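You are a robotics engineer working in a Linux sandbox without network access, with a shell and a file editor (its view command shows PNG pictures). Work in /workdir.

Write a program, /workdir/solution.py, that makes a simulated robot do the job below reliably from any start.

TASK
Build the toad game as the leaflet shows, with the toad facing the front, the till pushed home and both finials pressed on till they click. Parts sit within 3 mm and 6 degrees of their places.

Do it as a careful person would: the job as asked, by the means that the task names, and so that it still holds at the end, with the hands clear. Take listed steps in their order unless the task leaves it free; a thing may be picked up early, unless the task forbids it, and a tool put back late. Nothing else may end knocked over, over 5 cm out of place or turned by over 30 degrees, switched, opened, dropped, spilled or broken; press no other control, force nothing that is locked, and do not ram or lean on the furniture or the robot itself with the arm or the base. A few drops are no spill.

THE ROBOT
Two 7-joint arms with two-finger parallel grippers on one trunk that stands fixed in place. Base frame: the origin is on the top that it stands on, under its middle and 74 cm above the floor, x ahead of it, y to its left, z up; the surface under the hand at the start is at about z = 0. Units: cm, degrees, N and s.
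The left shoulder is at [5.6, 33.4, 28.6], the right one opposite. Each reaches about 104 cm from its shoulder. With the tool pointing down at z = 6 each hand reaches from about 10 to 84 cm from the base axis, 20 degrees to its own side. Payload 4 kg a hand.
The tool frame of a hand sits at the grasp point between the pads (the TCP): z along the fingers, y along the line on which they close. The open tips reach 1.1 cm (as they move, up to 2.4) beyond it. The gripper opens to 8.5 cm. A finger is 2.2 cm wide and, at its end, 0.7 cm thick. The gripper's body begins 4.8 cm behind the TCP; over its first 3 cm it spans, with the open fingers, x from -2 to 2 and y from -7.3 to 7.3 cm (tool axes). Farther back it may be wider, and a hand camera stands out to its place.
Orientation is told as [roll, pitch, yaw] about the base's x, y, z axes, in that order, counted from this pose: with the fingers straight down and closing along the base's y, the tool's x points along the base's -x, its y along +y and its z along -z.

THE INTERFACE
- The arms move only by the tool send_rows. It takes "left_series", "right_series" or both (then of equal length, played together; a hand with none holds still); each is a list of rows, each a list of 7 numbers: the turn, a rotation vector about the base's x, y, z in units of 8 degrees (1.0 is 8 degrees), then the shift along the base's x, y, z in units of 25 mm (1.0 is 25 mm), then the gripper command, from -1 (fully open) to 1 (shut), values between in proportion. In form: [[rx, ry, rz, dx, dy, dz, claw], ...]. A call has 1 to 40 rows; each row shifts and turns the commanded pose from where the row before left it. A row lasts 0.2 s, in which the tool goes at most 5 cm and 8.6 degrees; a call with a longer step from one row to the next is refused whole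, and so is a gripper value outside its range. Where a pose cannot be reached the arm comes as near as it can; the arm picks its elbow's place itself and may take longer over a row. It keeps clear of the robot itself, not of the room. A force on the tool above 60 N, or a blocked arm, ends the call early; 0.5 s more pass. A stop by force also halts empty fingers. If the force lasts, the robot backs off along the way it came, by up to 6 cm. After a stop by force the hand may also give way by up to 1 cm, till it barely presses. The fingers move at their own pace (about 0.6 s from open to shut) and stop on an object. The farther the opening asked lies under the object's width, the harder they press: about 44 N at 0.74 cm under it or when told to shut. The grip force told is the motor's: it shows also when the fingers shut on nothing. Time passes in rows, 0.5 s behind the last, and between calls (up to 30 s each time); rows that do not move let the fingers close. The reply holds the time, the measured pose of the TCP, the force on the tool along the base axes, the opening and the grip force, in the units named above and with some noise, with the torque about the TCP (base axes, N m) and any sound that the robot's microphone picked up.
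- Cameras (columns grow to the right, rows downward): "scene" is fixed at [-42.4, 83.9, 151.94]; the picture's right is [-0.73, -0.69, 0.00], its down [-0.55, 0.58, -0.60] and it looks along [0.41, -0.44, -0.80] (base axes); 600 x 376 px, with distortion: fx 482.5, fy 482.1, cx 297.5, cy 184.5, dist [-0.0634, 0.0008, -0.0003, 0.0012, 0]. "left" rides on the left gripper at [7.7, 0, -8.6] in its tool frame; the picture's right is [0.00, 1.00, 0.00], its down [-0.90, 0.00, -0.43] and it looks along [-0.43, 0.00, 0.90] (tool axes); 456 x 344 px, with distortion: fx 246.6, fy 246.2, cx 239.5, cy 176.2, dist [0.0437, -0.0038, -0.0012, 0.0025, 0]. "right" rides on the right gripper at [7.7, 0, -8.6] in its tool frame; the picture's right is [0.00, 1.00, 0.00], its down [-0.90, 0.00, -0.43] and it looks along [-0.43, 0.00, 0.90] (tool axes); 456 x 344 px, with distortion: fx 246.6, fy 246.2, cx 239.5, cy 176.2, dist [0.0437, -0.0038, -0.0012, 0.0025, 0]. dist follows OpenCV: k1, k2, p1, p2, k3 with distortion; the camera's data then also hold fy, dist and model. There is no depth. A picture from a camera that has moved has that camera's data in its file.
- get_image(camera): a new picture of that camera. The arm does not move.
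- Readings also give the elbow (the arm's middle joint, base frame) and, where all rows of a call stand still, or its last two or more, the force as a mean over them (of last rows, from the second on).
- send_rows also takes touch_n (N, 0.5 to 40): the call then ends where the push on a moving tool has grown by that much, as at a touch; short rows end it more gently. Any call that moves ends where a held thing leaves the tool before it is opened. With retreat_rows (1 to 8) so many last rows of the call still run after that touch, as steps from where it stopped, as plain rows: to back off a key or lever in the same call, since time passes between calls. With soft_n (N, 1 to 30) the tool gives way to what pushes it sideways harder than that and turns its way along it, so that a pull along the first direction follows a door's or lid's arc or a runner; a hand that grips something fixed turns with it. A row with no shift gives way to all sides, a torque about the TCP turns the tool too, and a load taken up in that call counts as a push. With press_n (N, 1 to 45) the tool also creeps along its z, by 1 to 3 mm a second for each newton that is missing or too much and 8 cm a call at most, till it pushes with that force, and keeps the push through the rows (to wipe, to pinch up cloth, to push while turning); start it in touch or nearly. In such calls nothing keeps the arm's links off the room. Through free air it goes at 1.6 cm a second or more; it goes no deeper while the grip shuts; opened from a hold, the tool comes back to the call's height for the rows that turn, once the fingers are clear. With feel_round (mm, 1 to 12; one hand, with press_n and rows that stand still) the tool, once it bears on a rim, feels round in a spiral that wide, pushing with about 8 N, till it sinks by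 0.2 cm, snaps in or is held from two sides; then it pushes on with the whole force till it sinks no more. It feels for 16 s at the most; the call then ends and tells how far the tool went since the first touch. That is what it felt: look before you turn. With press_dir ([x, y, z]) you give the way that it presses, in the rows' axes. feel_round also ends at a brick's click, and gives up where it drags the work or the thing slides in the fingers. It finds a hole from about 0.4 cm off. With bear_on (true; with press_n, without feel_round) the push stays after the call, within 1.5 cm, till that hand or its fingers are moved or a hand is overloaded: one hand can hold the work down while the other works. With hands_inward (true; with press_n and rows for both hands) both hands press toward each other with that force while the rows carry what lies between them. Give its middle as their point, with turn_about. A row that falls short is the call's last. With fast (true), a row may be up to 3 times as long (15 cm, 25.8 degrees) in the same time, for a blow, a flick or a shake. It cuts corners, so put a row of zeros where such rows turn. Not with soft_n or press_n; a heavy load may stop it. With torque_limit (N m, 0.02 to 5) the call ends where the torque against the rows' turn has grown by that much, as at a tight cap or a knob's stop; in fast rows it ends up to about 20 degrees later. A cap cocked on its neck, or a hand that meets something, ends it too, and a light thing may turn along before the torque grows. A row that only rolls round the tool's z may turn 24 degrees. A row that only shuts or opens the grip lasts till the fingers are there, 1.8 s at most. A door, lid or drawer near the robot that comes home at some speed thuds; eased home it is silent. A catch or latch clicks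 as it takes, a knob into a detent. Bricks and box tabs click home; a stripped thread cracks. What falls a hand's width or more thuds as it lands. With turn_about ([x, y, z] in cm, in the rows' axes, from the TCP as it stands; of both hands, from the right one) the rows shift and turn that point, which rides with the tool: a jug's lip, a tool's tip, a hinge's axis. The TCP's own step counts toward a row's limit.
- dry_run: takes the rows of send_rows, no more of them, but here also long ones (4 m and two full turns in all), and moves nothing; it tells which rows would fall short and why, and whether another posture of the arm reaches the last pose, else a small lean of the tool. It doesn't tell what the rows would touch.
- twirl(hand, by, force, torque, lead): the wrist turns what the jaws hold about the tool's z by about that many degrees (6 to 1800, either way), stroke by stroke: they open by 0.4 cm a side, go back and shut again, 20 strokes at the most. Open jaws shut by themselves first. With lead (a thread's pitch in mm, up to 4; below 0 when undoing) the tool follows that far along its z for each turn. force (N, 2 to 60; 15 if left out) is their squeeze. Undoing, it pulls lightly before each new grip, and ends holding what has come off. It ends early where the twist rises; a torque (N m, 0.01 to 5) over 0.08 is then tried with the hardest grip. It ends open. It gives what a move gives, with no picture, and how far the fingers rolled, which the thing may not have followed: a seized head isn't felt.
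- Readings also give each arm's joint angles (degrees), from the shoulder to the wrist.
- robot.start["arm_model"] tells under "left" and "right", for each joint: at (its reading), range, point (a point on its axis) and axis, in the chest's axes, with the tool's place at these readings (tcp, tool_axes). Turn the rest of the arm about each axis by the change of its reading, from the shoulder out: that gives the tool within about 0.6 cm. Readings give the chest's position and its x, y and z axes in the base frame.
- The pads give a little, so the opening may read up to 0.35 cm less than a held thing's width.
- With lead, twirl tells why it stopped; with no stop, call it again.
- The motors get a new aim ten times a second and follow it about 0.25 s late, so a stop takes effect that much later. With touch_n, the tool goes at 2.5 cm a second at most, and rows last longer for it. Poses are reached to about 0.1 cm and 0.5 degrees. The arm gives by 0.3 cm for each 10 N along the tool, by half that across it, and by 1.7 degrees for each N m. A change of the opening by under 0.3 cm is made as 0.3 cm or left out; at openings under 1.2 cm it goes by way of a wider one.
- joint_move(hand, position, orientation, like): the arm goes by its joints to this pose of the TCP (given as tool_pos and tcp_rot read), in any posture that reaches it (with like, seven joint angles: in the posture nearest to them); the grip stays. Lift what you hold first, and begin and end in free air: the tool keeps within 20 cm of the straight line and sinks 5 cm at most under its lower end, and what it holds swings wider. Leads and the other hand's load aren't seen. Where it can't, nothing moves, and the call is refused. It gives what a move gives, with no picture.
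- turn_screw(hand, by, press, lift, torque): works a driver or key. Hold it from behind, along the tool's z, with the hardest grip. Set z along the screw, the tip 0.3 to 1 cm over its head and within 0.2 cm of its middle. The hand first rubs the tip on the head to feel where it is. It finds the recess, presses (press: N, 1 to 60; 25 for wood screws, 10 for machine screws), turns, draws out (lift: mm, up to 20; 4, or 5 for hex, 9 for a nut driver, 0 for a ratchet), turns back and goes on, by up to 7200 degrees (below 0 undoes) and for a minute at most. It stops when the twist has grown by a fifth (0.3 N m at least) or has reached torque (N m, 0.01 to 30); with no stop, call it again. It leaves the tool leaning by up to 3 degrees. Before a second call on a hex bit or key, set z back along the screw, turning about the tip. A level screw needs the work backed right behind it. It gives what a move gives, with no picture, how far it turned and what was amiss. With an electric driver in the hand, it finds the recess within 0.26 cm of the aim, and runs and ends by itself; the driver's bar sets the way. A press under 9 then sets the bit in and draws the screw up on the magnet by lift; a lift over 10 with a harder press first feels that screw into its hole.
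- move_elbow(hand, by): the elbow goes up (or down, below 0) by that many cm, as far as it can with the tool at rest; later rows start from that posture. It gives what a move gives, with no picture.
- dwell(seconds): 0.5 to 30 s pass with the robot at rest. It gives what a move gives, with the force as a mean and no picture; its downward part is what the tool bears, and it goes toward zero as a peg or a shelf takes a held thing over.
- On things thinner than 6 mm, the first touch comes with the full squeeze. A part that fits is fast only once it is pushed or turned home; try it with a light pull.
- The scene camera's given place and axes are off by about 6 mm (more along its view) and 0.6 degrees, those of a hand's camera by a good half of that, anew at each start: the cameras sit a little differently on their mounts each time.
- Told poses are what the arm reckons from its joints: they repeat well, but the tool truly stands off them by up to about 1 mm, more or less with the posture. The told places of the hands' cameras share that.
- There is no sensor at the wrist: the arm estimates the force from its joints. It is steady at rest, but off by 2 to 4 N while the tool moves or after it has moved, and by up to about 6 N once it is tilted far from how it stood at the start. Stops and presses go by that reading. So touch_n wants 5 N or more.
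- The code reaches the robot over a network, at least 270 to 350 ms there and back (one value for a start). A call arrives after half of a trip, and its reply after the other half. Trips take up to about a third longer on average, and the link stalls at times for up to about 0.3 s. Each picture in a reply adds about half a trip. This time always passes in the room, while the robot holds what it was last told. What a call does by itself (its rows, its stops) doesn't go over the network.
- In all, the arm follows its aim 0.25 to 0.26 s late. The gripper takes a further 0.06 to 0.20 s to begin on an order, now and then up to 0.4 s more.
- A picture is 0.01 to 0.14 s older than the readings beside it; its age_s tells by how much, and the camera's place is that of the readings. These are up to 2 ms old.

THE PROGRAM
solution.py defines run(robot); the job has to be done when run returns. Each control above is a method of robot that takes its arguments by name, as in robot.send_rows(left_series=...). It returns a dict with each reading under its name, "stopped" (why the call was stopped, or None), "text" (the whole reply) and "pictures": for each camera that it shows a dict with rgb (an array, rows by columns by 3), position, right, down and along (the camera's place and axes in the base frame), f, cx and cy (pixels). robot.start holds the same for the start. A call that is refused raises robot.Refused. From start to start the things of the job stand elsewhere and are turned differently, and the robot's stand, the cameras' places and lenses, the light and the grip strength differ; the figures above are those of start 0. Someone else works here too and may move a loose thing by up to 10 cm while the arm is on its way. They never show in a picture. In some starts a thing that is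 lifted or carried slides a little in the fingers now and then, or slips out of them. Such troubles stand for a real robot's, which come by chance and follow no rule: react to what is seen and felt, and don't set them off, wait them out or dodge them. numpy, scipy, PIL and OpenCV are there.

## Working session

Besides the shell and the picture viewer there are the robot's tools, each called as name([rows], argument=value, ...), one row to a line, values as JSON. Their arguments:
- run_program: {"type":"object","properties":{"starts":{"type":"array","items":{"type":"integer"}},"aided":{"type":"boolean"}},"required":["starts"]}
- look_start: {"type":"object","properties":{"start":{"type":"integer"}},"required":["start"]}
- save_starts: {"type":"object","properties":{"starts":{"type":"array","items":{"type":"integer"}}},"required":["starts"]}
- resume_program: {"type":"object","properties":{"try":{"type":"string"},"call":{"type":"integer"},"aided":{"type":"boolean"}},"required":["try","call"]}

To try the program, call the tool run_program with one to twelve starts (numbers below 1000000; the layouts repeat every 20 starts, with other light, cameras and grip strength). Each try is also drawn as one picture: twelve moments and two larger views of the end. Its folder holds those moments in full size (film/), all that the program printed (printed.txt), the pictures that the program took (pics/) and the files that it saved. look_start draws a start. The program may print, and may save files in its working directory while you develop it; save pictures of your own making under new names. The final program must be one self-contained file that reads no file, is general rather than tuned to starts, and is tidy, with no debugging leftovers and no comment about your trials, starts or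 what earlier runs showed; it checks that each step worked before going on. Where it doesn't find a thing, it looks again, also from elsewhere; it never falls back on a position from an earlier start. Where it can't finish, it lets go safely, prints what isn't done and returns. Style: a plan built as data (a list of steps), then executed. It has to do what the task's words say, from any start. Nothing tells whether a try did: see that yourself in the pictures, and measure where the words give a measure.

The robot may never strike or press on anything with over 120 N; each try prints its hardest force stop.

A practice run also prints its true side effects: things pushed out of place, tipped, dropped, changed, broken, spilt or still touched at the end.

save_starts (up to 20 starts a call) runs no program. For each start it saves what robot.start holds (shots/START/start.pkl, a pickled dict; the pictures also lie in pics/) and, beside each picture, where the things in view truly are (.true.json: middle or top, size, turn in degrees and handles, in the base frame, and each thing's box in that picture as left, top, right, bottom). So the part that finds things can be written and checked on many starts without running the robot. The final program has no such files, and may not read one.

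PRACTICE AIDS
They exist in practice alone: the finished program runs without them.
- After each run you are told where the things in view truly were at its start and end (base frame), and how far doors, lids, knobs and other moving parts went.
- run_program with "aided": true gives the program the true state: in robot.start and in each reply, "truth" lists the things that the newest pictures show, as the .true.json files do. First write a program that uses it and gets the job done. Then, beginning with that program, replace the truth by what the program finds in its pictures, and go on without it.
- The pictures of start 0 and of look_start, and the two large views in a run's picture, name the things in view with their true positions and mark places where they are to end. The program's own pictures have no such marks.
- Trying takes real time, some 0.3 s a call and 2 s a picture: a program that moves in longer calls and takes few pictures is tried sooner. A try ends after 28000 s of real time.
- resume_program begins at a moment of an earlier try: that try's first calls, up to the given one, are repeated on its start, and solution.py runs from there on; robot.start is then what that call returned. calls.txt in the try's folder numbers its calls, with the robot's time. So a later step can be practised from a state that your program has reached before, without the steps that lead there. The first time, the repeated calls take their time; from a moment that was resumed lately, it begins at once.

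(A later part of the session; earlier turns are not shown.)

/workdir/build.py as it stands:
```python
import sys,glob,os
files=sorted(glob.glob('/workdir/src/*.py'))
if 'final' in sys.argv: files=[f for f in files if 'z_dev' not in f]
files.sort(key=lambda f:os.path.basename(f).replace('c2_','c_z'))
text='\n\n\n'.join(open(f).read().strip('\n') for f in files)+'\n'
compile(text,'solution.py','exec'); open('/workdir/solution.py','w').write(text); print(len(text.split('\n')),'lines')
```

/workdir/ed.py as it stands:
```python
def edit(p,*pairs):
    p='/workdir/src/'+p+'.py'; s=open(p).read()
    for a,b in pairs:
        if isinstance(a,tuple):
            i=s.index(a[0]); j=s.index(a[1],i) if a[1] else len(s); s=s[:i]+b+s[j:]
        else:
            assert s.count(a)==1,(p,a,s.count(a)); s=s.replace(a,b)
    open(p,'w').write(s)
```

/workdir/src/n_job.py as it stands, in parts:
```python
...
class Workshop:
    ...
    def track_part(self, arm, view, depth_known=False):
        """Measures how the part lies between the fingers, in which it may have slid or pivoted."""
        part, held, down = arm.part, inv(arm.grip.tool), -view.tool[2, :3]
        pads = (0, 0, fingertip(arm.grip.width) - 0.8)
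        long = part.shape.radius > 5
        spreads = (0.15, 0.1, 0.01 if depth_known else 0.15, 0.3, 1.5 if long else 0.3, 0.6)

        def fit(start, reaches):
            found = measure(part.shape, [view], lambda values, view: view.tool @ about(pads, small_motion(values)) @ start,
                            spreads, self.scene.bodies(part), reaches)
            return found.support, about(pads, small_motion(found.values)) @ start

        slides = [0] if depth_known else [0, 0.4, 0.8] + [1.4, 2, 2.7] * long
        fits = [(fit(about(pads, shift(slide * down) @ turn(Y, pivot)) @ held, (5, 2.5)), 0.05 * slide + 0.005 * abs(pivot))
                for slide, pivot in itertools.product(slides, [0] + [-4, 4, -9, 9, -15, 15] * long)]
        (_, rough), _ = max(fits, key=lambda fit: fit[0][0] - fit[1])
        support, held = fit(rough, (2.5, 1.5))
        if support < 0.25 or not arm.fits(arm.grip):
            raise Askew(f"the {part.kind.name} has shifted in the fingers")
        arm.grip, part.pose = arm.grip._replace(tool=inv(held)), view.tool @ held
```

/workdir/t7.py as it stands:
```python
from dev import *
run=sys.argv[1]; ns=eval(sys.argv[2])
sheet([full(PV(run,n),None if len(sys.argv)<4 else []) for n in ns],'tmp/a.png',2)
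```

run_program(starts=[0,1,2,4], aided=true)

```text
start 0: the program ran to its end; ended at 90 s after 35 calls; force stops 0; side effects: sp toad is still touched; picture: runs/010_start0/film.png
truly, at the start (base frame, cm): toad game cabinet middle [30.1, 14.0, 7.9], turned 175.0 degrees; back wall middle [34.0, 44.5, 5.0], turned 0.0 degrees; side wall middle [34.0, 39.0, 4.6], turned 0.0 degrees; side wall middle [34.0, 33.5, 4.6], turned 0.0 degrees; brass toad middle [35.9, -7.6, 3.5], turned 39.0 degrees; brass mill middle [42.5, -6.0, 1.9], turned -90.0 degrees; brass bridge middle [36.7, -13.2, 2.7], turned 0.0 degrees; brass bridge middle [36.7, -18.4, 2.7], turned 0.0 degrees; score till middle [26.4, -11.4, 2.3], turned 179.0 degrees; brass finial middle [43.0, -14.5, 2.4], turned -90.0 degrees; brass finial middle [43.0, -19.0, 2.4], turned -90.0 degrees; toad game leaflet middle [58.9, -12.5, 13.3], turned -88.0 degrees; brass parts board middle [34.5, -12.0, 1.0], turned -90.0 degrees; wall board rack middle [34.0, 39.0, 1.1], turned -90.0 degrees
truly, at the end (base frame, cm): toad game cabinet middle [30.1, 14.0, 7.9], turned 175.0 degrees; back wall middle [34.0, 44.5, 5.0], turned 0.0 degrees; side wall middle [34.0, 39.0, 4.6], turned 0.0 degrees; side wall middle [34.0, 33.5, 4.6], turned 0.0 degrees; brass toad middle [35.9, -7.6, 11.0], turned 39.0 degrees; brass mill middle [42.5, -6.0, 1.9], turned -90.0 degrees; brass bridge middle [36.7, -13.2, 2.7], turned 0.0 degrees; brass bridge middle [36.7, -18.4, 2.7], turned 0.0 degrees; score till middle [26.4, -11.4, 2.3], turned 179.0 degrees; brass finial middle [43.0, -14.5, 2.4], turned -90.0 degrees; brass parts board middle [34.5, -12.0, 1.0], turned -90.0 degrees; toad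 game leaflet middle [58.9, -12.5, 13.3], turned -88.0 degrees; wall board rack middle [34.0, 39.0, 1.1], turned -90.0 degrees
90 ^
  File "solution.py", line 1772, in wrapped
    t = time.process_time(); r = old(s, *a, **k); m = say(s, a, r)
                                 ~~~^^^^^^^^^^^^
  File "solution.py", line 1443, in install
    if self.deliver(self.holder or self.fetch(step), step):
                                   ~~~~~~~~~~^^^^^^
  File "solution.py", line 1472, in fetch
    self.pick_up(carry)
    ~~~~~~~~~~~~^^^^^^^
  File "solution.py", line 1503, in pick_up
    self.track_part(arm, arm.look())
    ~~~~~~~~~~~~~~~^^^^^^^^^^^^^^^^^
  File "solution.py", line 1779, in dev_track
    try: _track(s, arm, *a, **k)
         ~~~~~~^^^^^^^^^^^^^^^^^
  File "solution.py", line 1417, in track_part
    slides = [0] if depth_known else [0, 0.4, 0.8] + [1.4, 2, 2.7] * long
                                                     ~~~~~~~~~~~~~~^~~~~~
TypeError: can't multiply sequence by non-int of type 'numpy.bool'

start 1: the program ran to its end; ended at 91 s after 33 calls; force stops 0; side effects: sp toad is still touched; picture: runs/010_start1/film.png
truly, at the start (base frame, cm): toad game cabinet middle [37.2, 11.1, 7.9], turned 4.0 degrees; back wall middle [34.0, 39.5, 5.0], turned 0.0 degrees; side wall middle [34.0, 34.0, 4.6], turned 0.0 degrees; side wall middle [34.0, 28.5, 4.6], turned 0.0 degrees; brass toad middle [36.6, -10.9, 3.5], turned -86.0 degrees; brass mill middle [43.0, -10.5, 1.9], turned -86.0 degrees; brass bridge middle [37.7, -18.1, 2.7], turned 4.0 degrees; brass bridge middle [38.1, -23.3, 2.7], turned 4.0 degrees; score till middle [29.0, -17.5, 2.3], turned -86.0 degrees; brass finial middle [44.1, -18.9, 2.4], turned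 -86.0 degrees; brass finial middle [44.4, -23.4, 2.4], turned -86.0 degrees; toad game leaflet middle [60.9, -22.7, 13.3], turned -90.0 degrees; brass parts board middle [35.5, -17.0, 1.0], turned -86.0 degrees; wall board rack middle [34.0, 34.0, 1.1], turned -90.0 degrees
truly, at the end (base frame, cm): toad game cabinet middle [37.2, 11.1, 7.9], turned 4.0 degrees; back wall middle [34.0, 39.5, 5.0], turned 0.0 degrees; side wall middle [34.0, 34.0, 4.6], turned 0.0 degrees; side wall middle [34.0, 28.5, 4.6], turned 0.0 degrees; brass toad middle [36.6, -10.9, 11.0], turned -86.0 degrees; brass mill middle [43.0, -10.5, 1.9], turned -86.0 degrees; brass bridge middle [37.7, -18.1, 2.7], turned 4.0 degrees; brass bridge middle [38.1, -23.3, 2.7], turned 4.0 degrees; score till middle [29.0, -17.5, 2.3], turned -86.0 degrees; brass finial middle [44.1, -18.9, 2.4], turned -86.0 degrees; brass finial middle [44.4, -23.4, 2.4], turned -86.0 degrees; brass parts board middle [35.5, -17.0, 1.0], turned -86.0 degrees; toad game leaflet middle [60.9, -22.7, 13.3], turned -90.0 degrees; wall board rack middle [34.0, 34.0, 1.1], turned -90.0 degrees; baking tin middle [30.0, -34.0, -19.4], turned -90.0 degrees
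90 ^
  File "solution.py", line 1772, in wrapped
    t = time.process_time(); r = old(s, *a, **k); m = say(s, a, r)
                                 ~~~^^^^^^^^^^^^
  File "solution.py", line 1443, in install
    if self.deliver(self.holder or self.fetch(step), step):
                                   ~~~~~~~~~~^^^^^^
  File "solution.py", line 1472, in fetch
    self.pick_up(carry)
    ~~~~~~~~~~~~^^^^^^^
  File "solution.py", line 1503, in pick_up
    self.track_part(arm, arm.look())
    ~~~~~~~~~~~~~~~^^^^^^^^^^^^^^^^^
  File "solution.py", line 1779, in dev_track
    try: _track(s, arm, *a, **k)
         ~~~~~~^^^^^^^^^^^^^^^^^
  File "solution.py", line 1417, in track_part
    slides = [0] if depth_known else [0, 0.4, 0.8] + [1.4, 2, 2.7] * long
                                                     ~~~~~~~~~~~~~~^~~~~~
TypeError: can't multiply sequence by non-int of type 'numpy.bool'

start 2: the program ran to its end; ended at 89 s after 35 calls; force stops 0; side effects: sp toad is still touched; picture: runs/010_start2/film.png
truly, at the start (base frame, cm): toad game cabinet middle [24.7, 15.4, 7.9], turned -174.0 degrees; back wall middle [29.0, 44.5, 5.0], turned 0.0 degrees; side wall middle [29.0, 39.0, 4.6], turned 0.0 degrees; side wall middle [29.0, 33.5, 4.6], turned 0.0 degrees; brass toad middle [30.9, -6.3, 3.5], turned -92.0 degrees; brass mill middle [37.3, -6.5, 1.9], turned -92.0 degrees; brass bridge middle [31.3, -13.5, 2.7], turned -2.0 degrees; brass bridge middle [32.0, -20.1, 2.7], turned 42.0 degrees; score till middle [22.7, -12.1, 2.3], turned -92.0 degrees; brass finial middle [37.4, -12.4, 1.9], turned 163.0 degrees; brass finial middle [37.5, -19.5, 2.4], turned -92.0 degrees; toad game leaflet middle [57.1, -19.0, 13.3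], turned -88.0 degrees; brass parts board middle [29.2, -12.3, 1.0], turned -92.0 degrees; wall board rack middle [29.0, 39.0, 1.1], turned -90.0 degrees
truly, at the end (base frame, cm): toad game cabinet middle [24.7, 15.4, 7.9], turned -174.0 degrees; back wall middle [29.0, 44.5, 5.0], turned 0.0 degrees; side wall middle [29.0, 39.0, 4.6], turned 0.0 degrees; side wall middle [29.0, 33.5, 4.6], turned 0.0 degrees; brass toad middle [30.9, -6.3, 11.0], turned -93.0 degrees; brass mill middle [37.3, -6.5, 1.9], turned -92.0 degrees; brass bridge middle [31.3, -13.5, 2.7], turned -2.0 degrees; brass bridge middle [32.0, -20.1, 2.7], turned 42.0 degrees; score till middle [22.7, -12.1, 2.3], turned -92.0 degrees; brass finial middle [37.4, -12.4, 1.9], turned 163.0 degrees; brass finial middle [37.5, -19.5, 2.4], turned -92.0 degrees; brass parts board middle [29.2, -12.3, 1.0], turned -92.0 degrees; toad game leaflet middle [57.1, -19.0, 13.3], turned -88.0 degrees; wall board rack middle [29.0, 39.0, 1.1], turned -90.0 degrees; baking tin middle [25.0, -29.0, -19.4], turned -90.0 degrees; grill bar board middle [55.0, -25.0, -18.9], turned -90.0 degrees
88 ^
  File "solution.py", line 1772, in wrapped
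    t = time.process_time(); r = old(s, *a, **k); m = say(s, a, r)
                                 ~~~^^^^^^^^^^^^
  File "solution.py", line 1443, in install
    if self.deliver(self.holder or self.fetch(step), step):
                                   ~~~~~~~~~~^^^^^^
  File "solution.py", line 1472, in fetch
    self.pick_up(carry)
    ~~~~~~~~~~~~^^^^^^^
  File "solution.py", line 1503, in pick_up
    self.track_part(arm, arm.look())
    ~~~~~~~~~~~~~~~^^^^^^^^^^^^^^^^^
  File "solution.py", line 1779, in dev_track
    try: _track(s, arm, *a, **k)
         ~~~~~~^^^^^^^^^^^^^^^^^
  File "solution.py", line 1417, in track_part
    slides = [0] if depth_known else [0, 0.4, 0.8] + [1.4, 2, 2.7] * long
                                                     ~~~~~~~~~~~~~~^~~~~~
TypeError: can't multiply sequence by non-int of type 'numpy.bool'

start 4: the program ran to its end; ended at 96 s after 36 calls; force stops 0; side effects: sp toad is still touched; picture: runs/010_start4/film.png
truly, at the start (base frame, cm): toad game cabinet middle [29.3, 4.8, 7.9], turned 173.0 degrees; back wall middle [34.0, 34.5, 5.0], turned 0.0 degrees; side wall middle [34.0, 29.0, 4.6], turned 0.0 degrees; side wall middle [34.0, 23.5, 4.6], turned 0.0 degrees; brass toad middle [36.9, -15.6, 3.5], turned -89.0 degrees; brass mill middle [43.3, -15.4, 1.9], turned -89.0 degrees; brass bridge middle [37.7, -22.8, 2.7], turned 1.0 degrees; brass bridge middle [37.8, -28.0, 2.7], turned 1.0 degrees; score till middle [29.0, -21.8, 2.3], turned -89.0 degrees; brass finial middle [44.0, -23.9, 2.4], turned -89.0 degrees; brass finial middle [44.1, -28.4, 2.4], turned -89.0 degrees; brass parts board middle [35.5, -21.6, 1.0], turned -89.0 degrees; toad game leaflet middle [59.6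, -22.7, 13.3], turned -91.0 degrees; wall board rack middle [34.0, 29.0, 1.1], turned -90.0 degrees
truly, at the end (base frame, cm): toad game cabinet middle [29.3, 4.8, 7.9], turned 173.0 degrees; back wall middle [34.0, 34.5, 5.0], turned 0.0 degrees; side wall middle [34.0, 29.0, 4.6], turned 0.0 degrees; side wall middle [34.0, 23.5, 4.6], turned 0.0 degrees; brass toad middle [36.9, -15.5, 11.0], turned -89.0 degrees; brass mill middle [43.3, -15.4, 1.9], turned -89.0 degrees; brass bridge middle [37.7, -22.8, 2.7], turned 1.0 degrees; brass bridge middle [37.8, -28.0, 2.7], turned 1.0 degrees; score till middle [29.0, -21.8, 2.3], turned -89.0 degrees; brass finial middle [44.0, -23.9, 2.4], turned -89.0 degrees; brass finial middle [44.1, -28.4, 2.4], turned -89.0 degrees; brass parts board middle [35.5, -21.6, 1.0], turned -89.0 degrees; toad game leaflet middle [59.6, -22.7, 13.3], turned -91.0 degrees; wall board rack middle [34.0, 29.0, 1.1], turned -90.0 degrees
96 ^
  File "solution.py", line 1772, in wrapped
    t = time.process_time(); r = old(s, *a, **k); m = say(s, a, r)
                                 ~~~^^^^^^^^^^^^
  File "solution.py", line 1443, in install
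    if self.deliver(self.holder or self.fetch(step), step):
                                   ~~~~~~~~~~^^^^^^
  File "solution.py", line 1472, in fetch
    self.pick_up(carry)
    ~~~~~~~~~~~~^^^^^^^
  File "solution.py", line 1503, in pick_up
    self.track_part(arm, arm.look())
    ~~~~~~~~~~~~~~~^^^^^^^^^^^^^^^^^
  File "solution.py", line 1779, in dev_track
    try: _track(s, arm, *a, **k)
         ~~~~~~^^^^^^^^^^^^^^^^^
  File "solution.py", line 1417, in track_part
    slides = [0] if depth_known else [0, 0.4, 0.8] + [1.4, 2, 2.7] * long
                                                     ~~~~~~~~~~~~~~^~~~~~
TypeError: can't multiply sequence by non-int of type 'numpy.bool'
```

```bash
cd /workdir && python - <<'E'
from ed import edit
edit('n_job',("long = part.shape.radius > 5","long = bool(part.shape.radius > 5)"))
E
python build.py && cat runs/010_start0/log.txt | cut -c1-200
```

```text
1796 lines
2#1 r transit<view 4 [33.94 -21.97 42.01] e [0.06 -0.03 -0.01] 0.3 F [1 0 0] g 8.53 q [-25 -1 -45 87 -1 94 160] 
2#2 LOOK 1 r view<survey 
3#3 l transit<view 2 [34.04 27.99 41.98] e [-0.04 0.01 0.02] 0.4 F [1 -0 1] g 8.53 q [-67 24 -112 88 23 100 138] 
3#4 LOOK 2 l view<survey 
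3#4    find_furnishing cabinet [29.9 13.8 7.9] 
9#5 r transit<park 7 [32.97 -50.01 35.92] e [0.03 0.01 0.08] 0.2 F [1 0 -0] g 8.53 q [79 -35 69 97 32 96 170] 
17#6 l transit<view 37 [29.91 11.71 26.09] e [0.04 0.09 -0.09] 0.5 F [0 2 1] g 8.53 q [-86 -12 -114 109 -12 67 -115] 
17#7 LOOK 3 l view<calibrate 
21#8 l transit<view 13 [27.97 13.85 26.06] e [-0.02 -0.05 -0.06] 0.1 F [1 -1 0] g 8.53 q [-88 -4 -122 113 -4 65 -33] 
21#9 LOOK 4 l view<calibrate 
21#9    measure cabinet calibrate<calibrate [0.24 0.22 0.00 0.00 0.00 0.76 0.05 -0.08 -0.15 -0.19 0.21 -0.36] sup 0.91
21#9    find_furnishing board [34.9 -12.6 1.0] 
21#9    find_furnishing rack [34.2 39.7 1.1] 
21#9    find_furnishing leaflet [58.6 -13.6 13.2] 
25#10 l transit<view 7 [34.20 39.72 25.44] e [0.00 -0.02 -0.04] 0.2 F [-0 -1 1] g 8.53 q [-128 -8 -103 114 -9 64 28] 
25#11 LOOK 5 l view<explore 
29#12 l transit<view 13 [34.23 39.69 25.39] e [-0.03 0.01 0.01] 0.3 F [0 1 1] g 8.53 q [-138 -5 -116 114 -5 63 113] 
29#13 LOOK 6 l view<explore 
29#13    find_parts back wall[34.1 44.7 5.0]/0 side wall[33.9 33.7 4.6]/0 side wall[33.9 39.0 4.6]/0 (2.6s)
29#13    measure back wall refine<explore [-0.03 -0.13 -0.09] sup 0.77
29#13    measure side wall refine<explore [0.09 -0.12 -0.31] sup 0.70
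29#13    measure side wall refine<explore [0.14 0.02 0.01] sup 0.65
33#14 l transit<park 3 [34.24 39.75 34.08] e [-0.02 -0.06 -0.08] 0.4 F [-1 1 -1] g 8.53 q [-130 3 -116 102 3 79 103] 
39#15 JOINT_MOVE left [33 50 36] [-60 2 -29 95 1 83 121]
47#16 JOINT_MOVE right [30 12 34] [45 33 -29 75 15 76 16]
48#17 r transit<view 3 [30.16 12.00 25.92] e [0.03 0.02 0.08] 0.2 F [1 0 -0] g 8.53 q [51 31 -18 75 10 76 21] 
48#18 LOOK 7 r view<calibrate 
53#19 r transit<view 13 [28.21 14.04 25.95] e [-0.02 -0.02 0.05] 0.3 F [0 -0 1] g 8.53 q [66 31 2 74 -1 76 -64] 
53#20 LOOK 8 r view<calibrate 
53#20    measure cabinet calibrate<calibrate [-0.17 -0.18 0.00 0.00 0.00 0.14 0.26 0.39 -0.50 0.40 0.15 0.19] sup 0.99
53#20    find_furnishing board [34.9 -12.1 1.0] 
53#20    find_furnishing rack [34.2 39.0 1.1] 
53#20    find_furnishing leaflet [59.1 -13.4 13.2] 
58#21 r transit<view 7 [34.93 -12.23 25.42] e [-0.03 0.08 -0.02] 0.4 F [0 0 0] g 8.53 q [41 10 7 106 -2 64 -34] 
58#22 LOOK 9 r view<explore 
63#23 r transit<view 21 [34.94 -12.21 25.44] e [-0.04 0.06 -0.04] 0.2 F [1 -0 -2] g 8.53 q [27 10 -10 106 2 64 112] 
63#24 LOOK 10 r view<explore 
63#24    find_parts back wall[34.1 44.5 5.0]/0 side wall[34.0 33.6 4.6]/0 side wall[34.0 39.0 4.6]/0 till[26.3 -11.5 2.3]/0 toad[35.8 -7.8 3.5]/0 mill[42.4 -6.1 1.9]/0 bridge[36.6 -18.6 2.7]/0 finial[
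63#24    measure till refine<explore [-0.01 -0.13 -0.66] sup 0.66
63#24    measure toad refine<explore [-0.02 0.16 2.43] sup 0.76
63#24    measure mill refine<explore [-0.08 -0.09 -0.56] sup 0.67
63#24    measure bridge refine<explore [0.01 0.03 0.30] sup 0.86
63#24    measure finial refine<explore [0.02 -0.02 -1.23] sup 0.83
63#24    measure finial refine<explore [-0.02 -0.05 -1.23] sup 0.83
63#24    measure bridge refine<explore [0.11 0.06 0.18] sup 0.75
75#25 r transit<pick_up 28 [35.74 -7.72 11.93] e [-0.04 0.14 -0.03] 0.2 F [1 -0 1] g 8.53 q [60 27 27 114 -18 43 -73] 
75#26 LOOK 11 r pick_up<fetch 
75#26    measure toad refine<confirm [-0.08 0.18 0.33] sup 0.60
78#27 r set_fingers<pick_up 1 [35.74 -7.73 11.94] e [-0.02 0.08 -0.03] 0.2 F [1 -0 1] g 5.21 
79#28 r close_in<pick_up 3 [35.65 -7.48 8.84] e [-0.02 0.08 0.01] 0.5 F [0 -0 1] g 5.21 
80#29 r close_in<pick_up 2 [35.70 -7.37 8.87] e [-0.07 -0.03 -0.02] 0.5 F [0 -0 1] g 5.21 
82#30 r close_in<pick_up 2 [35.66 -7.40 8.85] e [-0.03 0.00 -0.00] 0.1 F [1 -1 1] g 5.21 
84#31 r feel<pick_up 10 [35.62 -7.38 3.84] e [0.01 -0.02 0.06] 0.3 F [1 0 2] g 5.21 
86#32 r set_fingers<pick_up 1 [35.63 -7.38 3.87] e [-0.01 -0.01 -0.00] 0.2 F [1 1 2] g 3.59 
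88#33 r pick_up<fetch 4 [35.63 -7.42 6.35] e [-0.00 0.04 0.02] 0.1 F [1 -0 -4] g 3.59 
90#34 r pick_up<fetch 4 [35.61 -7.43 11.37] e [0.02 0.03 -0.01] 0.1 F [2 -0 -4] g 3.59 
90#35 LOOK 12 r pick_up<fetch true-est [0.18 -0.12 -0.02] tilt 0/0.1 yaw 39.0/39.4
90#35    held toad moved [0.00 0.00 0.00] [0.0 0.0 0.0] sup 0.60 true-est [0.18 -0.12 -0.02] tilt 0/0.1 yaw 39.0/39.4 (0.0s)
90#35 SAY ^
  File "solution.py", line 1772, in wrapped
    t = time.process_time(); r = old(s, *a, **k); m = say(s, a, r)
                                 ~~~^^^^^^^^^^^^
  File "solution.py", line 1443, in install
    if self.deliver(self.holder or self.fetch(step), step):
                                   ~~~~~~~~~~^^^^^^
  File "solution.py", line 1472, in fetch
    self.pick_up(carry)
    ~~~~~~~~~~~~^^^^^^^
  File "solution.py", line 1503, in pick_up
    self.track_part(arm, arm.look())
    ~~~~~~~~~~~~~~~^^^^^^^^^^^^^^^^^
  File "solution.py", line 1779, in dev_track
    try: _track(s, arm, *a, **k)
         ~~~~~~^^^^^^^^^^^^^^^^^
  File "solution.py", line 1417, in track_part
    slides = [0] if depth_known else [0, 0.4, 0.8] + [1.4, 2, 2.7] * long
                                                     ~~~~~~~~~~~~~~^~~~~~
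TypeError: can't multiply sequence by non-int of type 'numpy.bool'

90#35 END
```

run_program(starts=[0,1], aided=true)

```text
start 0: the program ran to its end; ended at 885 s after 566 calls; force stops 0; side effects: sp back is still touched; picture: runs/011_start0/film.png
truly, at the start (base frame, cm): toad game cabinet middle [30.1, 14.0, 7.9], turned 175.0 degrees; back wall middle [34.0, 44.5, 5.0], turned 0.0 degrees; side wall middle [34.0, 39.0, 4.6], turned 0.0 degrees; side wall middle [34.0, 33.5, 4.6], turned 0.0 degrees; brass toad middle [35.9, -7.6, 3.5], turned 39.0 degrees; brass mill middle [42.5, -6.0, 1.9], turned -90.0 degrees; brass bridge middle [36.7, -13.2, 2.7], turned 0.0 degrees; brass bridge middle [36.7, -18.4, 2.7], turned 0.0 degrees; score till middle [26.4, -11.4, 2.3], turned 179.0 degrees; brass finial middle [43.0, -14.5, 2.4], turned -90.0 degrees; brass finial middle [43.0, -19.0, 2.4], turned -90.0 degrees; toad game leaflet middle [58.9, -12.5, 13.3], turned -88.0 degrees; brass parts board middle [34.5, -12.0, 1.0], turned -90.0 degrees; wall board rack middle [34.0, 39.0, 1.1], turned -90.0 degrees
truly, at the end (base frame, cm): toad game cabinet middle [30.2, 14.0, 7.9], turned 175.0 degrees; back wall middle [30.5, 52.5, 35.3], turned 135.0 degrees; side wall middle [34.0, 39.1, 4.6], turned 0.0 degrees; side wall middle [34.0, 33.6, 4.6], turned 0.0 degrees; brass toad middle [30.0, 11.5, 9.1], turned 175.0 degrees; brass mill middle [30.5, 18.5, 8.8], turned 175.0 degrees; brass bridge middle [36.4, 17.7, 8.3], turned 176.0 degrees; brass bridge middle [24.5, 18.7, 8.3], turned 176.0 degrees; score till middle [26.4, -11.4, 2.3], turned 179.0 degrees; brass finial middle [43.0, -14.5, 2.4], turned -90.0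 degrees; brass finial middle [43.0, -19.0, 2.4], turned -90.0 degrees; wall board rack middle [34.0, 39.1, 1.1], turned -90.0 degrees
298 back wall: the back wall slipped out of the fingers
399 back wall: the back wall won't enter its grooves
405 back wall: it found no way there; nothing moved
477 back wall: the back wall won't enter its grooves
482 back wall: it found no way there; nothing moved
562 back wall: the back wall won't enter its grooves
568 back wall: it found no way there; nothing moved
642 back wall: the back wall won't enter its grooves
648 back wall: it found no way there; nothing moved
728 back wall: the back wall won't enter its grooves
735 back wall: it found no way there; nothing moved
813 back wall: the back wall won't enter its grooves
819 back wall: it found no way there; nothing moved
871 back wall: the back wall sticks in its grooves
878 back wall: it found no way there; nothing moved
878 Not done: ['back wall', 'left side wall', 'right side wall', 'left finial', 'right finial', 'till']

start 1: the program ran to its end; ended at 518 s after 319 calls; force stops 0; side effects: sp back is still touched; picture: runs/011_start1/film.png
truly, at the start (base frame, cm): toad game cabinet middle [37.2, 11.1, 7.9], turned 4.0 degrees; back wall middle [34.0, 39.5, 5.0], turned 0.0 degrees; side wall middle [34.0, 34.0, 4.6], turned 0.0 degrees; side wall middle [34.0, 28.5, 4.6], turned 0.0 degrees; brass toad middle [36.6, -10.9, 3.5], turned -86.0 degrees; brass mill middle [43.0, -10.5, 1.9], turned -86.0 degrees; brass bridge middle [37.7, -18.1, 2.7], turned 4.0 degrees; brass bridge middle [38.1, -23.3, 2.7], turned 4.0 degrees; score till middle [29.0, -17.5, 2.3], turned -86.0 degrees; brass finial middle [44.1, -18.9, 2.4], turned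 -86.0 degrees; brass finial middle [44.4, -23.4, 2.4], turned -86.0 degrees; toad game leaflet middle [60.9, -22.7, 13.3], turned -90.0 degrees; brass parts board middle [35.5, -17.0, 1.0], turned -86.0 degrees; wall board rack middle [34.0, 34.0, 1.1], turned -90.0 degrees
truly, at the end (base frame, cm): toad game cabinet middle [37.2, 11.1, 7.9], turned 3.0 degrees; back wall middle [29.0, 50.0, 34.3], turned 0.0 degrees; side wall middle [34.0, 34.0, 4.6], turned 0.0 degrees; side wall middle [34.0, 28.5, 4.6], turned 0.0 degrees; brass toad middle [37.0, 13.5, 9.1], turned 3.0 degrees; brass mill middle [37.3, 6.5, 8.8], turned -177.0 degrees; brass bridge middle [31.5, 6.5, 8.3], turned 3.0 degrees; brass bridge middle [43.3, 7.3, 8.3], turned 3.0 degrees; score till middle [29.0, -17.5, 2.3], turned -86.0 degrees; brass finial middle [44.1, -18.9, 2.4], turned -86.0 degrees; brass finial middle [44.4, -23.4, 2.4], turned -86.0 degrees; wall board rack middle [34.0, 34.0, 1.1], turned -90.0 degrees
357 back wall: the back wall won't enter its grooves
357 back wall: a place is out of the left arm's reach
426 back wall: the back wall won't enter its grooves
435 back wall: it found no way there; nothing moved
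511 back wall: the back wall won't enter its grooves
511 back wall: there is no place to set the part down
511 back wall: the back wall can't be brought on as it is held
511 back wall: there is no place to set the part down
511 back wall: the back wall can't be brought on as it is held
511 back wall: there is no place to set the part down
511 back wall: the back wall can't be brought on as it is held
511 back wall: there is no place to set the part down
511 back wall: the back wall can't be brought on as it is held
511 back wall: there is no place to set the part down
511 back wall: the back wall can't be brought on as it is held
511 back wall: there is no place to set the part down
511 Not done: ['back wall', 'left side wall', 'right side wall', 'left finial', 'right finial', 'till']
```

```bash
cd /workdir && grep -n "========" runs/011_start0/log.txt | cut -c1-100; awk '/======== right bridge/{f=1} f' runs/011_start0/log.txt | cut -c1-190 | head -150
```

```text
81:115#49    install ======== toad True (1.6s)
122:162#79    install ======== mill True (2.2s)
163:216#109    install ======== left bridge True (2.3s)
205:271#139    install ======== right bridge True (1.2s)
900:878#565    install ======== back wall False (60.0s)
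271#139    install ======== right bridge True (1.2s)
276#140 r transit<park 17 [32.98 -50.12 35.94] e [0.02 0.12 0.06] 0.3 F [2 -1 -1] g 8.48 q [15 0 48 97 -0 83 33] 
280#141 l transit<pick_up 13 [37.92 44.57 14.00] e [-0.01 -0.04 0.05] 0.3 F [0 -1 2] g 8.53 q [-40 20 -25 120 13 42 7] 
280#142 LOOK 31 l pick_up<fetch 
280#142    gone side wall False [0.38 0.76] 
280#142    measure back wall refine<confirm [-0.06 0.09 -0.28] sup 0.70
282#143 l set_fingers<pick_up 1 [37.93 44.55 14.00] e [-0.02 0.00 0.02] 0.2 F [0 -0 2] g 2.39 
283#144 l close_in<pick_up 2 [37.92 44.54 12.16] e [-0.07 0.06 -0.04] 0.3 F [-0 -0 3] g 2.35 
284#145 l close_in<pick_up 2 [37.80 44.63 12.13] e [0.05 -0.03 -0.01] 0.3 F [-0 -1 2] g 2.35 
285#146 l close_in<pick_up 2 [37.91 44.64 12.06] e [-0.06 -0.04 0.06] 0.2 F [-0 -1 2] g 2.39 
287#147 l close_in<pick_up 2 [37.89 44.57 12.14] e [-0.04 0.03 -0.02] 0.2 F [-0 -0 1] g 2.35 
290#148 l feel<pick_up 13 [37.83 44.56 5.97] e [0.02 0.04 0.08] 0.3 F [0 1 1] g 2.35 
291#149 l set_fingers<pick_up 1 [37.83 44.54 5.99] e [0.01 0.04 0.02] 0.1 F [0 -0 2] g 0.8 
293#150 l pick_up<fetch 4 [37.87 44.59 8.54] e [-0.03 -0.03 -0.04] 0.3 F [-0 -1 -1] g 0.8 
295#151 l pick_up<fetch 4 [37.80 44.55 13.54] e [0.05 0.03 -0.02] 0.3 F [2 0 -0] g 0.8 
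295#152 LOOK 32 l pick_up<fetch true-est [-0.02 -0.01 0.00] tilt 0/0.2 yaw 0.0/-0.6
295#152    held back wall moved [-0.28 0.11 0.11] [-0.0 0.9 0.1] sup 0.75 true-est [0.07 0.07 -0.09] tilt 0/0.9 yaw 0.0/-0.6 (0.4s)
298#153 l transit<slide_down 29 [35.82 38.44 23.95] e [-10.57 -32.22 0.05] 155.2 F [0 1 0] g 0.0 q [-40 6 -32 115 4 60 36]  heard: thud stopped in row 9 (left hand): the held thing left the 
298#153 SAY back wall: the back wall slipped out of the fingers
300#154 l transit<view 5 [32.26 40.43 25.46] e [-0.01 -0.05 -0.06] 0.2 F [2 0 0] g 8.48 q [-43 -0 -27 117 -0 63 16] 
300#155 LOOK 33 l view<explore 
304#156 l transit<view 13 [32.29 40.38 25.40] e [-0.04 -0.00 0.00] 0.4 F [0 0 2] g 8.48 q [-40 -1 -24 118 -0 63 106] 
304#157 LOOK 34 l view<explore 
304#157    find_parts side wall[34.0 33.6 4.6]/0 side wall[34.1 39.1 4.6]/0 till[26.3 -11.6 2.3]/0 finial[42.9 -19.2 2.4]/0 finial[42.9 -14.6 2.4]/0 back wall[35.4 41.5 5.0]/0 
304#157    measure back wall refine<explore [-0.03 -0.03 1.31] sup 0.73
309#158 l transit<pick_up 14 [31.88 42.00 15.44] e [0.02 0.04 -0.03] 0.3 F [0 1 3] g 8.48 q [-53 25 -51 120 25 59 175] 
311#159 l transit<pick_up 6 [31.87 42.05 34.07] e [0.02 -0.03 -0.07] 0.2 F [-0 -0 1] g 8.48 q [-79 26 -93 97 25 97 171] 
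313#160 JOINT_MOVE left [32 42 34] [-62 34 -69 119 36 66 162]
315#161 l transit<pick_up 6 [31.97 42.04 15.34] e [-0.07 -0.00 0.07] 0.3 F [0 1 2] g 8.48 q [-66 46 -83 119 45 76 149] 
315#162 LOOK 35 l pick_up<fetch 
315#162    measure back wall refine<confirm [0.03 -0.11 -0.52] sup 0.90
317#163 l set_fingers<pick_up 1 [31.95 42.03 15.39] e [-0.01 0.01 -0.01] 0.2 F [0 1 1] g 2.39 
318#164 l close_in<pick_up 3 [31.91 41.92 12.27] e [0.03 0.04 0.02] 0.5 F [0 2 1] g 2.39 
320#165 l close_in<pick_up 2 [31.95 41.99 12.36] e [-0.01 -0.03 -0.07] 0.1 F [0 1 0] g 2.39 
323#166 l feel<pick_up 10 [31.99 41.96 7.39] e [-0.05 -0.00 0.02] 0.1 F [1 0 2] g 2.39 
324#167 l set_fingers<pick_up 1 [31.98 41.96 7.41] e [-0.02 -0.00 -0.01] 0.2 F [1 0 2] g 0.8 
326#168 l pick_up<fetch 4 [31.96 41.99 9.87] e [0.01 -0.03 0.04] 0.2 F [-1 0 -1] g 0.8 
328#169 l pick_up<fetch 4 [31.92 42.01 14.86] e [0.05 -0.04 0.03] 0.1 F [-1 1 -1] g 0.8 
328#170 LOOK 36 l pick_up<fetch true-est [0.09 0.03 0.01] tilt 0/0.1 yaw -9.0/-9.3
328#170    held back wall moved [0.00 0.15 0.07] [0.1 0.6 -0.1] sup 0.77 true-est [0.04 -0.15 -0.04] tilt 0/0.7 yaw -9.0/-9.2 (0.5s)
336#171 l transit<slide_down 31 [32.69 5.82 27.98] e [0.06 -0.03 0.02] 0.3 F [1 2 -1] g 0.8 q [9 11 -50 105 20 62 -62] 
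338#172 l transit<slide_down 1 [32.78 5.79 25.16] e [-0.03 0.00 -0.02] 0.3 F [1 1 -0] g 0.8 q [11 13 -49 108 23 58 -65] 
338#173 LOOK 37 l sight<slide_down true-est [0.16 -0.15 -0.09] tilt 1/0.3 yaw 175.0/174.8
338#173    measure cabinet track_cabinet<sight [0.17 0.19 -0.01] sup 0.80
338#173    held back wall moved [-0.11 -0.05 0.01] [0.0 -1.2 0.2] sup 0.83 true-est [0.10 0.11 -0.08] tilt 1/1.5 yaw 175.0/174.5 (0.3s)
341#174 l feel<slide_down 5 [32.97 6.00 22.76] e [-0.01 -0.05 -0.01] 0.5 F [0 0 1] g 0.8 
341#175 LOOK 38 l sight<slide_down true-est [0.23 -0.11 -0.06] tilt 0/0.5 yaw 175.0/174.6
341#175    measure cabinet track_cabinet<sight [0.00 0.01 -0.02] sup 0.85
341#175    held back wall moved [-0.11 0.01 -0.27] [0.0 -3.2 -0.1] sup 0.93 true-est [0.16 0.07 0.26] tilt 0/3.6 yaw 175.0/174.7 (0.5s)
343#176 l close_in<slide_down 1 [33.04 6.00 22.09] e [-0.05 -0.04 -0.03] 0.3 F [-0 1 2] g 0.8 
345#177 l close_in<slide_down 2 [32.99 5.95 22.10] e [0.00 0.01 -0.04] 0.3 F [-0 0 2] g 0.8 
346#178 l feel<slide_down 3 [33.02 5.94 22.03] e [-0.03 0.02 -1.12] 0.3 F [0 0 1] g 0.8 TOUCH
346#179 LOOK 39 l sight<slide_down true-est [0.34 -0.19 0.19] tilt 4/0.3 yaw 175.0/174.8
346#179    measure cabinet track_cabinet<sight [-0.02 -0.02 0.02] sup 0.87
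346#179    held back wall moved [-0.01 0.02 -0.36] [0.0 -1.9 -0.1] sup 0.92 true-est [0.21 -0.00 0.54] tilt 4/2.1 yaw 175.0/174.9 (0.5s)
346#179    short_by 8.68 8.32 9.04 
346#179    short_by 8.68 8.32 9.04 
348#180 l slide_down<deliver 1 [32.98 5.96 22.69] e [0.04 -0.02 0.02] 0.0 F [1 1 0] g 0.8 
349#181 l feel<slide_down 1 [33.04 5.93 22.51] e [-0.03 0.02 -0.03] 0.2 F [0 0 1] g 0.8 
349#182 LOOK 40 l sight<slide_down true-est [0.32 -0.14 0.59] tilt 6/0.2 yaw 175.0/174.9
349#182    measure cabinet track_cabinet<sight [-0.03 0.00 0.06] sup 0.88
349#182    held back wall moved [0.05 0.00 -0.04] [-0.0 1.0 0.0] sup 0.93 true-est [0.17 0.05 0.68] tilt 6/1.1 yaw 175.0/174.8 (0.3s)
351#183 l close_in<slide_down 1 [32.97 5.98 21.81] e [0.02 -0.02 -0.09] 0.6 F [1 0 5] g 0.8 
352#184 l feel<slide_down 3 [32.98 6.05 21.77] e [0.01 -0.09 -1.20] 0.6 F [1 0 2] g 0.8 TOUCH
354#185 l feel<slide_down 4 [33.05 5.93 21.79] e [-0.06 0.03 -1.22] 0.4 F [2 0 2] g 0.8 TOUCH
355#186 l feel<slide_down 4 [32.97 5.99 21.72] e [0.02 -0.03 -1.15] 0.3 F [1 1 4] g 0.8 TOUCH
357#187 l feel<slide_down 3 [32.95 5.96 21.69] e [0.04 -0.00 -1.12] 0.2 F [1 0 2] g 0.8 TOUCH
357#188 LOOK 41 l sight<slide_down true-est [0.30 -0.19 0.69] tilt 7/0.1 yaw 175.0/174.7
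357#188    measure cabinet track_cabinet<sight [-0.00 -0.01 -0.06] sup 0.86
357#188    held back wall moved [-0.07 0.01 0.08] [-0.0 1.1 -0.1] sup 0.86 true-est [0.22 -0.01 0.64] tilt 7/1.1 yaw 175.0/174.8 (0.6s)
357#188    short_by 8.23 8.07 8.40 
357#188    short_by 8.23 8.07 8.40 
359#189 l slide_down<deliver 2 [33.02 5.94 22.63] e [-0.07 0.02 -0.01] 0.4 F [1 1 -1] g 0.8 
360#190 l feel<slide_down 1 [33.09 6.00 22.45] e [-0.02 -0.06 -0.05] 0.3 F [0 0 1] g 0.8 
360#191 LOOK 42 l sight<slide_down true-est [0.38 -0.16 0.64] tilt 5/0.2 yaw 175.0/174.9
360#191    measure cabinet track_cabinet<sight [0.02 0.01 0.07] sup 0.86
360#191    held back wall moved [-0.05 0.00 -0.27] [-0.0 -2.4 0.0] sup 0.87 true-est [0.29 0.03 0.96] tilt 5/2.6 yaw 175.0/174.8 (0.4s)
362#192 l close_in<slide_down 1 [33.01 5.90 21.69] e [0.05 0.05 -0.04] 0.2 F [1 0 2] g 0.8 
364#193 l close_in<slide_down 2 [33.11 5.97 21.61] e [-0.05 -0.02 0.04] 0.2 F [1 -0 2] g 0.8 
365#194 l feel<slide_down 3 [33.09 5.95 21.57] e [-0.03 0.00 -1.07] 0.1 F [1 1 3] g 0.8 TOUCH
365#195 LOOK 43 l sight<slide_down true-est [0.41 -0.13 0.90] tilt 8/0.1 yaw 175.0/174.9
365#195    measure cabinet track_cabinet<sight [-0.01 0.02 -0.02] sup 0.88
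365#195    held back wall moved [-0.05 0.03 -0.33] [0.0 -2.8 -0.3] sup 0.89 true-est [0.32 0.03 1.27] tilt 8/2.9 yaw 175.0/175.0 (0.3s)
365#195    short_by 8.57 8.10 9.05 
365#195    short_by 8.57 8.10 9.05 
367#196 l slide_down<deliver 2 [33.04 5.97 22.53] e [0.05 -0.02 -0.06] 0.4 F [1 0 -1] g 0.8 
368#197 l feel<slide_down 1 [33.15 6.00 22.16] e [0.02 -0.03 0.02] 0.3 F [1 1 1] g 0.8 
368#198 LOOK 44 l sight<slide_down true-est [0.47 -0.19 1.18] tilt 11/0.2 yaw 174.0/174.6
368#198    measure cabinet track_cabinet<sight [0.02 -0.02 -0.01] sup 0.86
368#198    held back wall moved [-0.01 0.01 -0.33] [-0.0 -2.6 -0.0] sup 0.90 true-est [0.30 0.01 1.53] tilt 11/2.9 yaw 174.0/174.5 (0.4s)
371#199 l close_in<slide_down 1 [33.32 5.90 21.43] e [-0.02 0.05 -0.02] 0.6 F [-0 2 1] g 0.8 
372#200 l close_in<slide_down 2 [33.28 5.97 21.40] e [0.02 -0.02 0.01] 0.1 F [-0 1 0] g 0.8 
373#201 l feel<slide_down 3 [33.27 5.98 21.13] e [0.03 -0.03 -0.87] 0.2 F [-1 0 2] g 0.8 TOUCH
375#202 l feel<slide_down 3 [33.26 5.96 21.11] e [0.04 -0.01 -0.85] 0.4 F [0 0 2] g 0.8 TOUCH
375#203 LOOK 45 l sight<slide_down true-est [0.47 -0.17 1.61] tilt 14/0.3 yaw 174.0/175.1
375#203    measure cabinet track_cabinet<sight [-0.02 0.01 -0.09] sup 0.90
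375#203    held back wall moved [0.05 -0.01 0.34] [-0.0 4.3 0.1] sup 0.86 true-est [0.31 0.05 1.27] tilt 14/4.6 yaw 174.0/174.8 (0.4s)
375#203    short_by 7.73 6.97 8.51 
375#203    short_by 7.73 6.97 8.51 
378#204 l slide_down<deliver 3 [33.28 5.94 23.12] e [-0.02 0.02 0.02] 0.8 F [1 0 -1] g 0.8 
379#205 l feel<slide_down 3 [33.20 5.96 22.09] e [-0.03 0.01 -0.01] 0.1 F [0 0 1] g 0.8 
379#206 LOOK 46 l sight<slide_down true-est [0.42 -0.24 1.27] tilt 10/0.1 yaw 174.0/174.8
379#206    measure cabinet track_cabinet<sight [0.02 0.00 0.08] sup 0.87
379#206    held back wall moved [-0.01 -0.01 0.06] [-0.0 0.1 0.0] sup 0.91 true-est [0.30 -0.01 1.22] tilt 10/0.5 yaw 174.0/174.6 (0.4s)
381#207 l close_in<slide_down 1 [33.16 6.01 21.49] e [0.03 -0.02 -0.01] 0.2 F [-1 -0 2] g 0.8 
383#208 l feel<slide_down 3 [33.18 6.05 21.47] e [0.01 -0.06 -1.14] 0.3 F [-0 -0 -0] g 0.8 TOUCH
383#209 LOOK 47 l sight<slide_down true-est [0.37 -0.15 1.17] tilt 10/0.2 yaw 175.0/175.3
383#209    measure cabinet track_cabinet<sight [-0.02 -0.02 -0.00] sup 0.88
383#209    held back wall moved [0.02 -0.01 0.20] [-0.0 1.7 0.1] sup 0.87 true-est [0.26 0.04 0.98] tilt 10/1.8 yaw 175.0/175.1 (0.5s)
383#209    short_by 8.15 7.86 8.44 
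383#209    short_by 8.15 7.86 8.44 
385#210 l slide_down<deliver 2 [33.14 6.04 22.53] e [0.04 0.01 0.08] 0.1 F [0 -0 -1] g 0.8 
386#211 l feel<slide_down 1 [33.24 5.93 22.21] e [-0.08 0.02 -0.01] 0.2 F [-0 1 1] g 0.8 
386#212 LOOK 48 l sight<slide_down true-est [0.35 -0.24 1.00] tilt 8/0.2 yaw 174.0/174.6
386#212    measure cabinet track_cabinet<sight [0.02 0.02 0.00] sup 0.85
386#212    held back wall moved [-0.04 -0.01 0.07] [-0.0 -0.6 -0.0] sup 0.90 true-est [0.28 -0.02 0.91] tilt 8/0.6 yaw 174.0/174.6 (0.7s)
388#213 l close_in<slide_down 1 [33.18 5.90 21.66] e [-0.01 0.04 0.02] 0.5 F [1 -0 2] g 0.8 
390#214 l close_in<slide_down 2 [33.18 5.96 21.71] e [-0.01 -0.02 -0.03] 0.5 F [0 0 2] g 0.8 
391#215 l close_in<slide_down 2 [33.16 5.90 21.63] e [0.01 0.04 0.05] 0.3 F [1 0 2] g 0.8 
392#216 l close_in<slide_down 2 [33.17 5.91 21.66] e [-0.00 0.03 0.02] 0.2 F [1 -1 2] g 0.8 
394#217 l feel<slide_down 3 [33.17 5.92 21.53] e [-0.00 0.02 -1.00] 0.3 F [0 0 1] g 0.8 TOUCH
395#218 l feel<slide_down 3 [33.12 5.97 21.49] e [0.05 -0.03 -0.96] 0.4 F [-0 2 2] g 0.8 TOUCH
396#219 l feel<slide_down 3 [33.14 5.95 21.51] e [0.03 -0.01 -0.98] 0.3 F [0 1 2] g 0.8 TOUCH
396#220 LOOK 49 l sight<slide_down true-est [0.38 -0.19 0.90] tilt 9/0.3 yaw 174.0/174.7
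396#220    measure cabinet track_cabinet<sight [-0.01 -0.00 -0.03] sup 0.88
396#220    held back wall moved [0.04 0.02 -0.02] [-0.0 1.4 -0.1] sup 0.89 true-est [0.22 -0.01 0.95] tilt 9/1.5 yaw 174.0/174.6 (0.5s)
396#220    short_by 8.22 7.98 8.45 
396#220    short_by 8.22 7.98 8.45 
399#221 l slide_down<deliver 2 [33.19 5.94 22.52] e [-0.05 0.01 0.01] 0.5 F [1 1 1] g 0.8 
399#221 SAY back wall: the back wall won't enter its grooves
404#222 l transit<set_down 15 [38.16 -31.45 25.95] e [0.57 -4.40 0.05] 0.8 F [1 2 0] g 0.8 q [70 68 -30 1 45 104 -64]  left hand out of reach, approached as far as the arm can: row 14 (row 1
405#223 l transit<set_down 3 [38.06 -31.39 26.74] e [0.10 -0.06 7.26] 0.5 F [-0 -0 2] g 0.8 q [70 67 -30 2 45 104 -65]  left hand out of reach, approached as far as the arm can: row 1 (row 1
405#224 SAY back wall: it found no way there; nothing moved
409#225 l transit<slide_down 11 [33.25 6.05 26.03] e [-0.07 -0.08 -0.03] 0.5 F [1 -2 1] g 0.8 q [17 9 -42 111 24 55 -66] 
410#226 l transit<slide_down 1 [33.19 5.92 24.70] e [-0.01 0.05 0.00] 0.4 F [-0 0 2] g 0.8 q [18 10 -42 112 25 52 -67] 
410#227 LOOK 50 l sight<slide_down true-est [0.38 -0.24 0.91] tilt 7/0.3 yaw 174.0/174.5
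410#227    measure cabinet track_cabinet<sight [0.01 -0.01 0.04] sup 0.84
410#227    held back wall moved [0.01 -0.01 0.02] [0.0 0.2 0.1] sup 0.84 true-est [0.19 0.01 0.95] tilt 7/0.4 yaw 174.0/174.4 (0.5s)
413#228 l feel<slide_down 5 [33.23 5.98 22.23] e [-0.05 -0.03 -0.02] 0.2 F [0 1 2] g 0.8 
413#229 LOOK 51 l sight<slide_down true-est [0.33 -0.19 0.91] tilt 7/0.1 yaw 175.0/175.0
413#229    measure cabinet track_cabinet<sight [-0.00 0.01 -0.03] sup 0.85
413#229    held back wall moved [0.12 0.02 -0.32] [0.0 -3.6 -0.1] sup 0.88 true-est [0.08 -0.01 1.23] tilt 7/3.8 yaw 175.0/175.0 (0.5s)
415#230 l close_in<slide_down 1 [33.03 5.93 21.44] e [0.00 0.05 -0.00] 0.3 F [1 1 2] g 0.8 
416#231 l feel<slide_down 3 [33.07 5.94 21.32] e [-0.04 0.04 -1.03] 0.2 F [1 1 3] g 0.8 TOUCH
418#232 l feel<slide_down 3 [33.06 6.01 21.27] e [-0.03 -0.03 -0.98] 0.4 F [1 1 1] g 0.8 TOUCH
419#233 l feel<slide_down 3 [33.05 6.01 21.26] e [-0.02 -0.03 -0.97] 0.1 F [0 1 2] g 0.8 TOUCH
419#234 LOOK 52 l sight<slide_down true-est [0.29 -0.19 1.30] tilt 11/0.1 yaw 174.0/174.8
419#234    measure cabinet track_cabinet<sight [0.02 -0.03 0.07] sup 0.88
419#234    held back wall moved [-0.10 -0.01 0.56] [-0.0 5.8 0.1] sup 0.83 true-est [0.22 -0.00 0.75] tilt 11/5.8 yaw 174.0/174.7 (0.4s)
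419#234    short_by 7.60 6.65 8.57 
```

```bash
cd /workdir && python t7.py 011_start0 "[32,37,38,45]"
```

```text
(no output)
```

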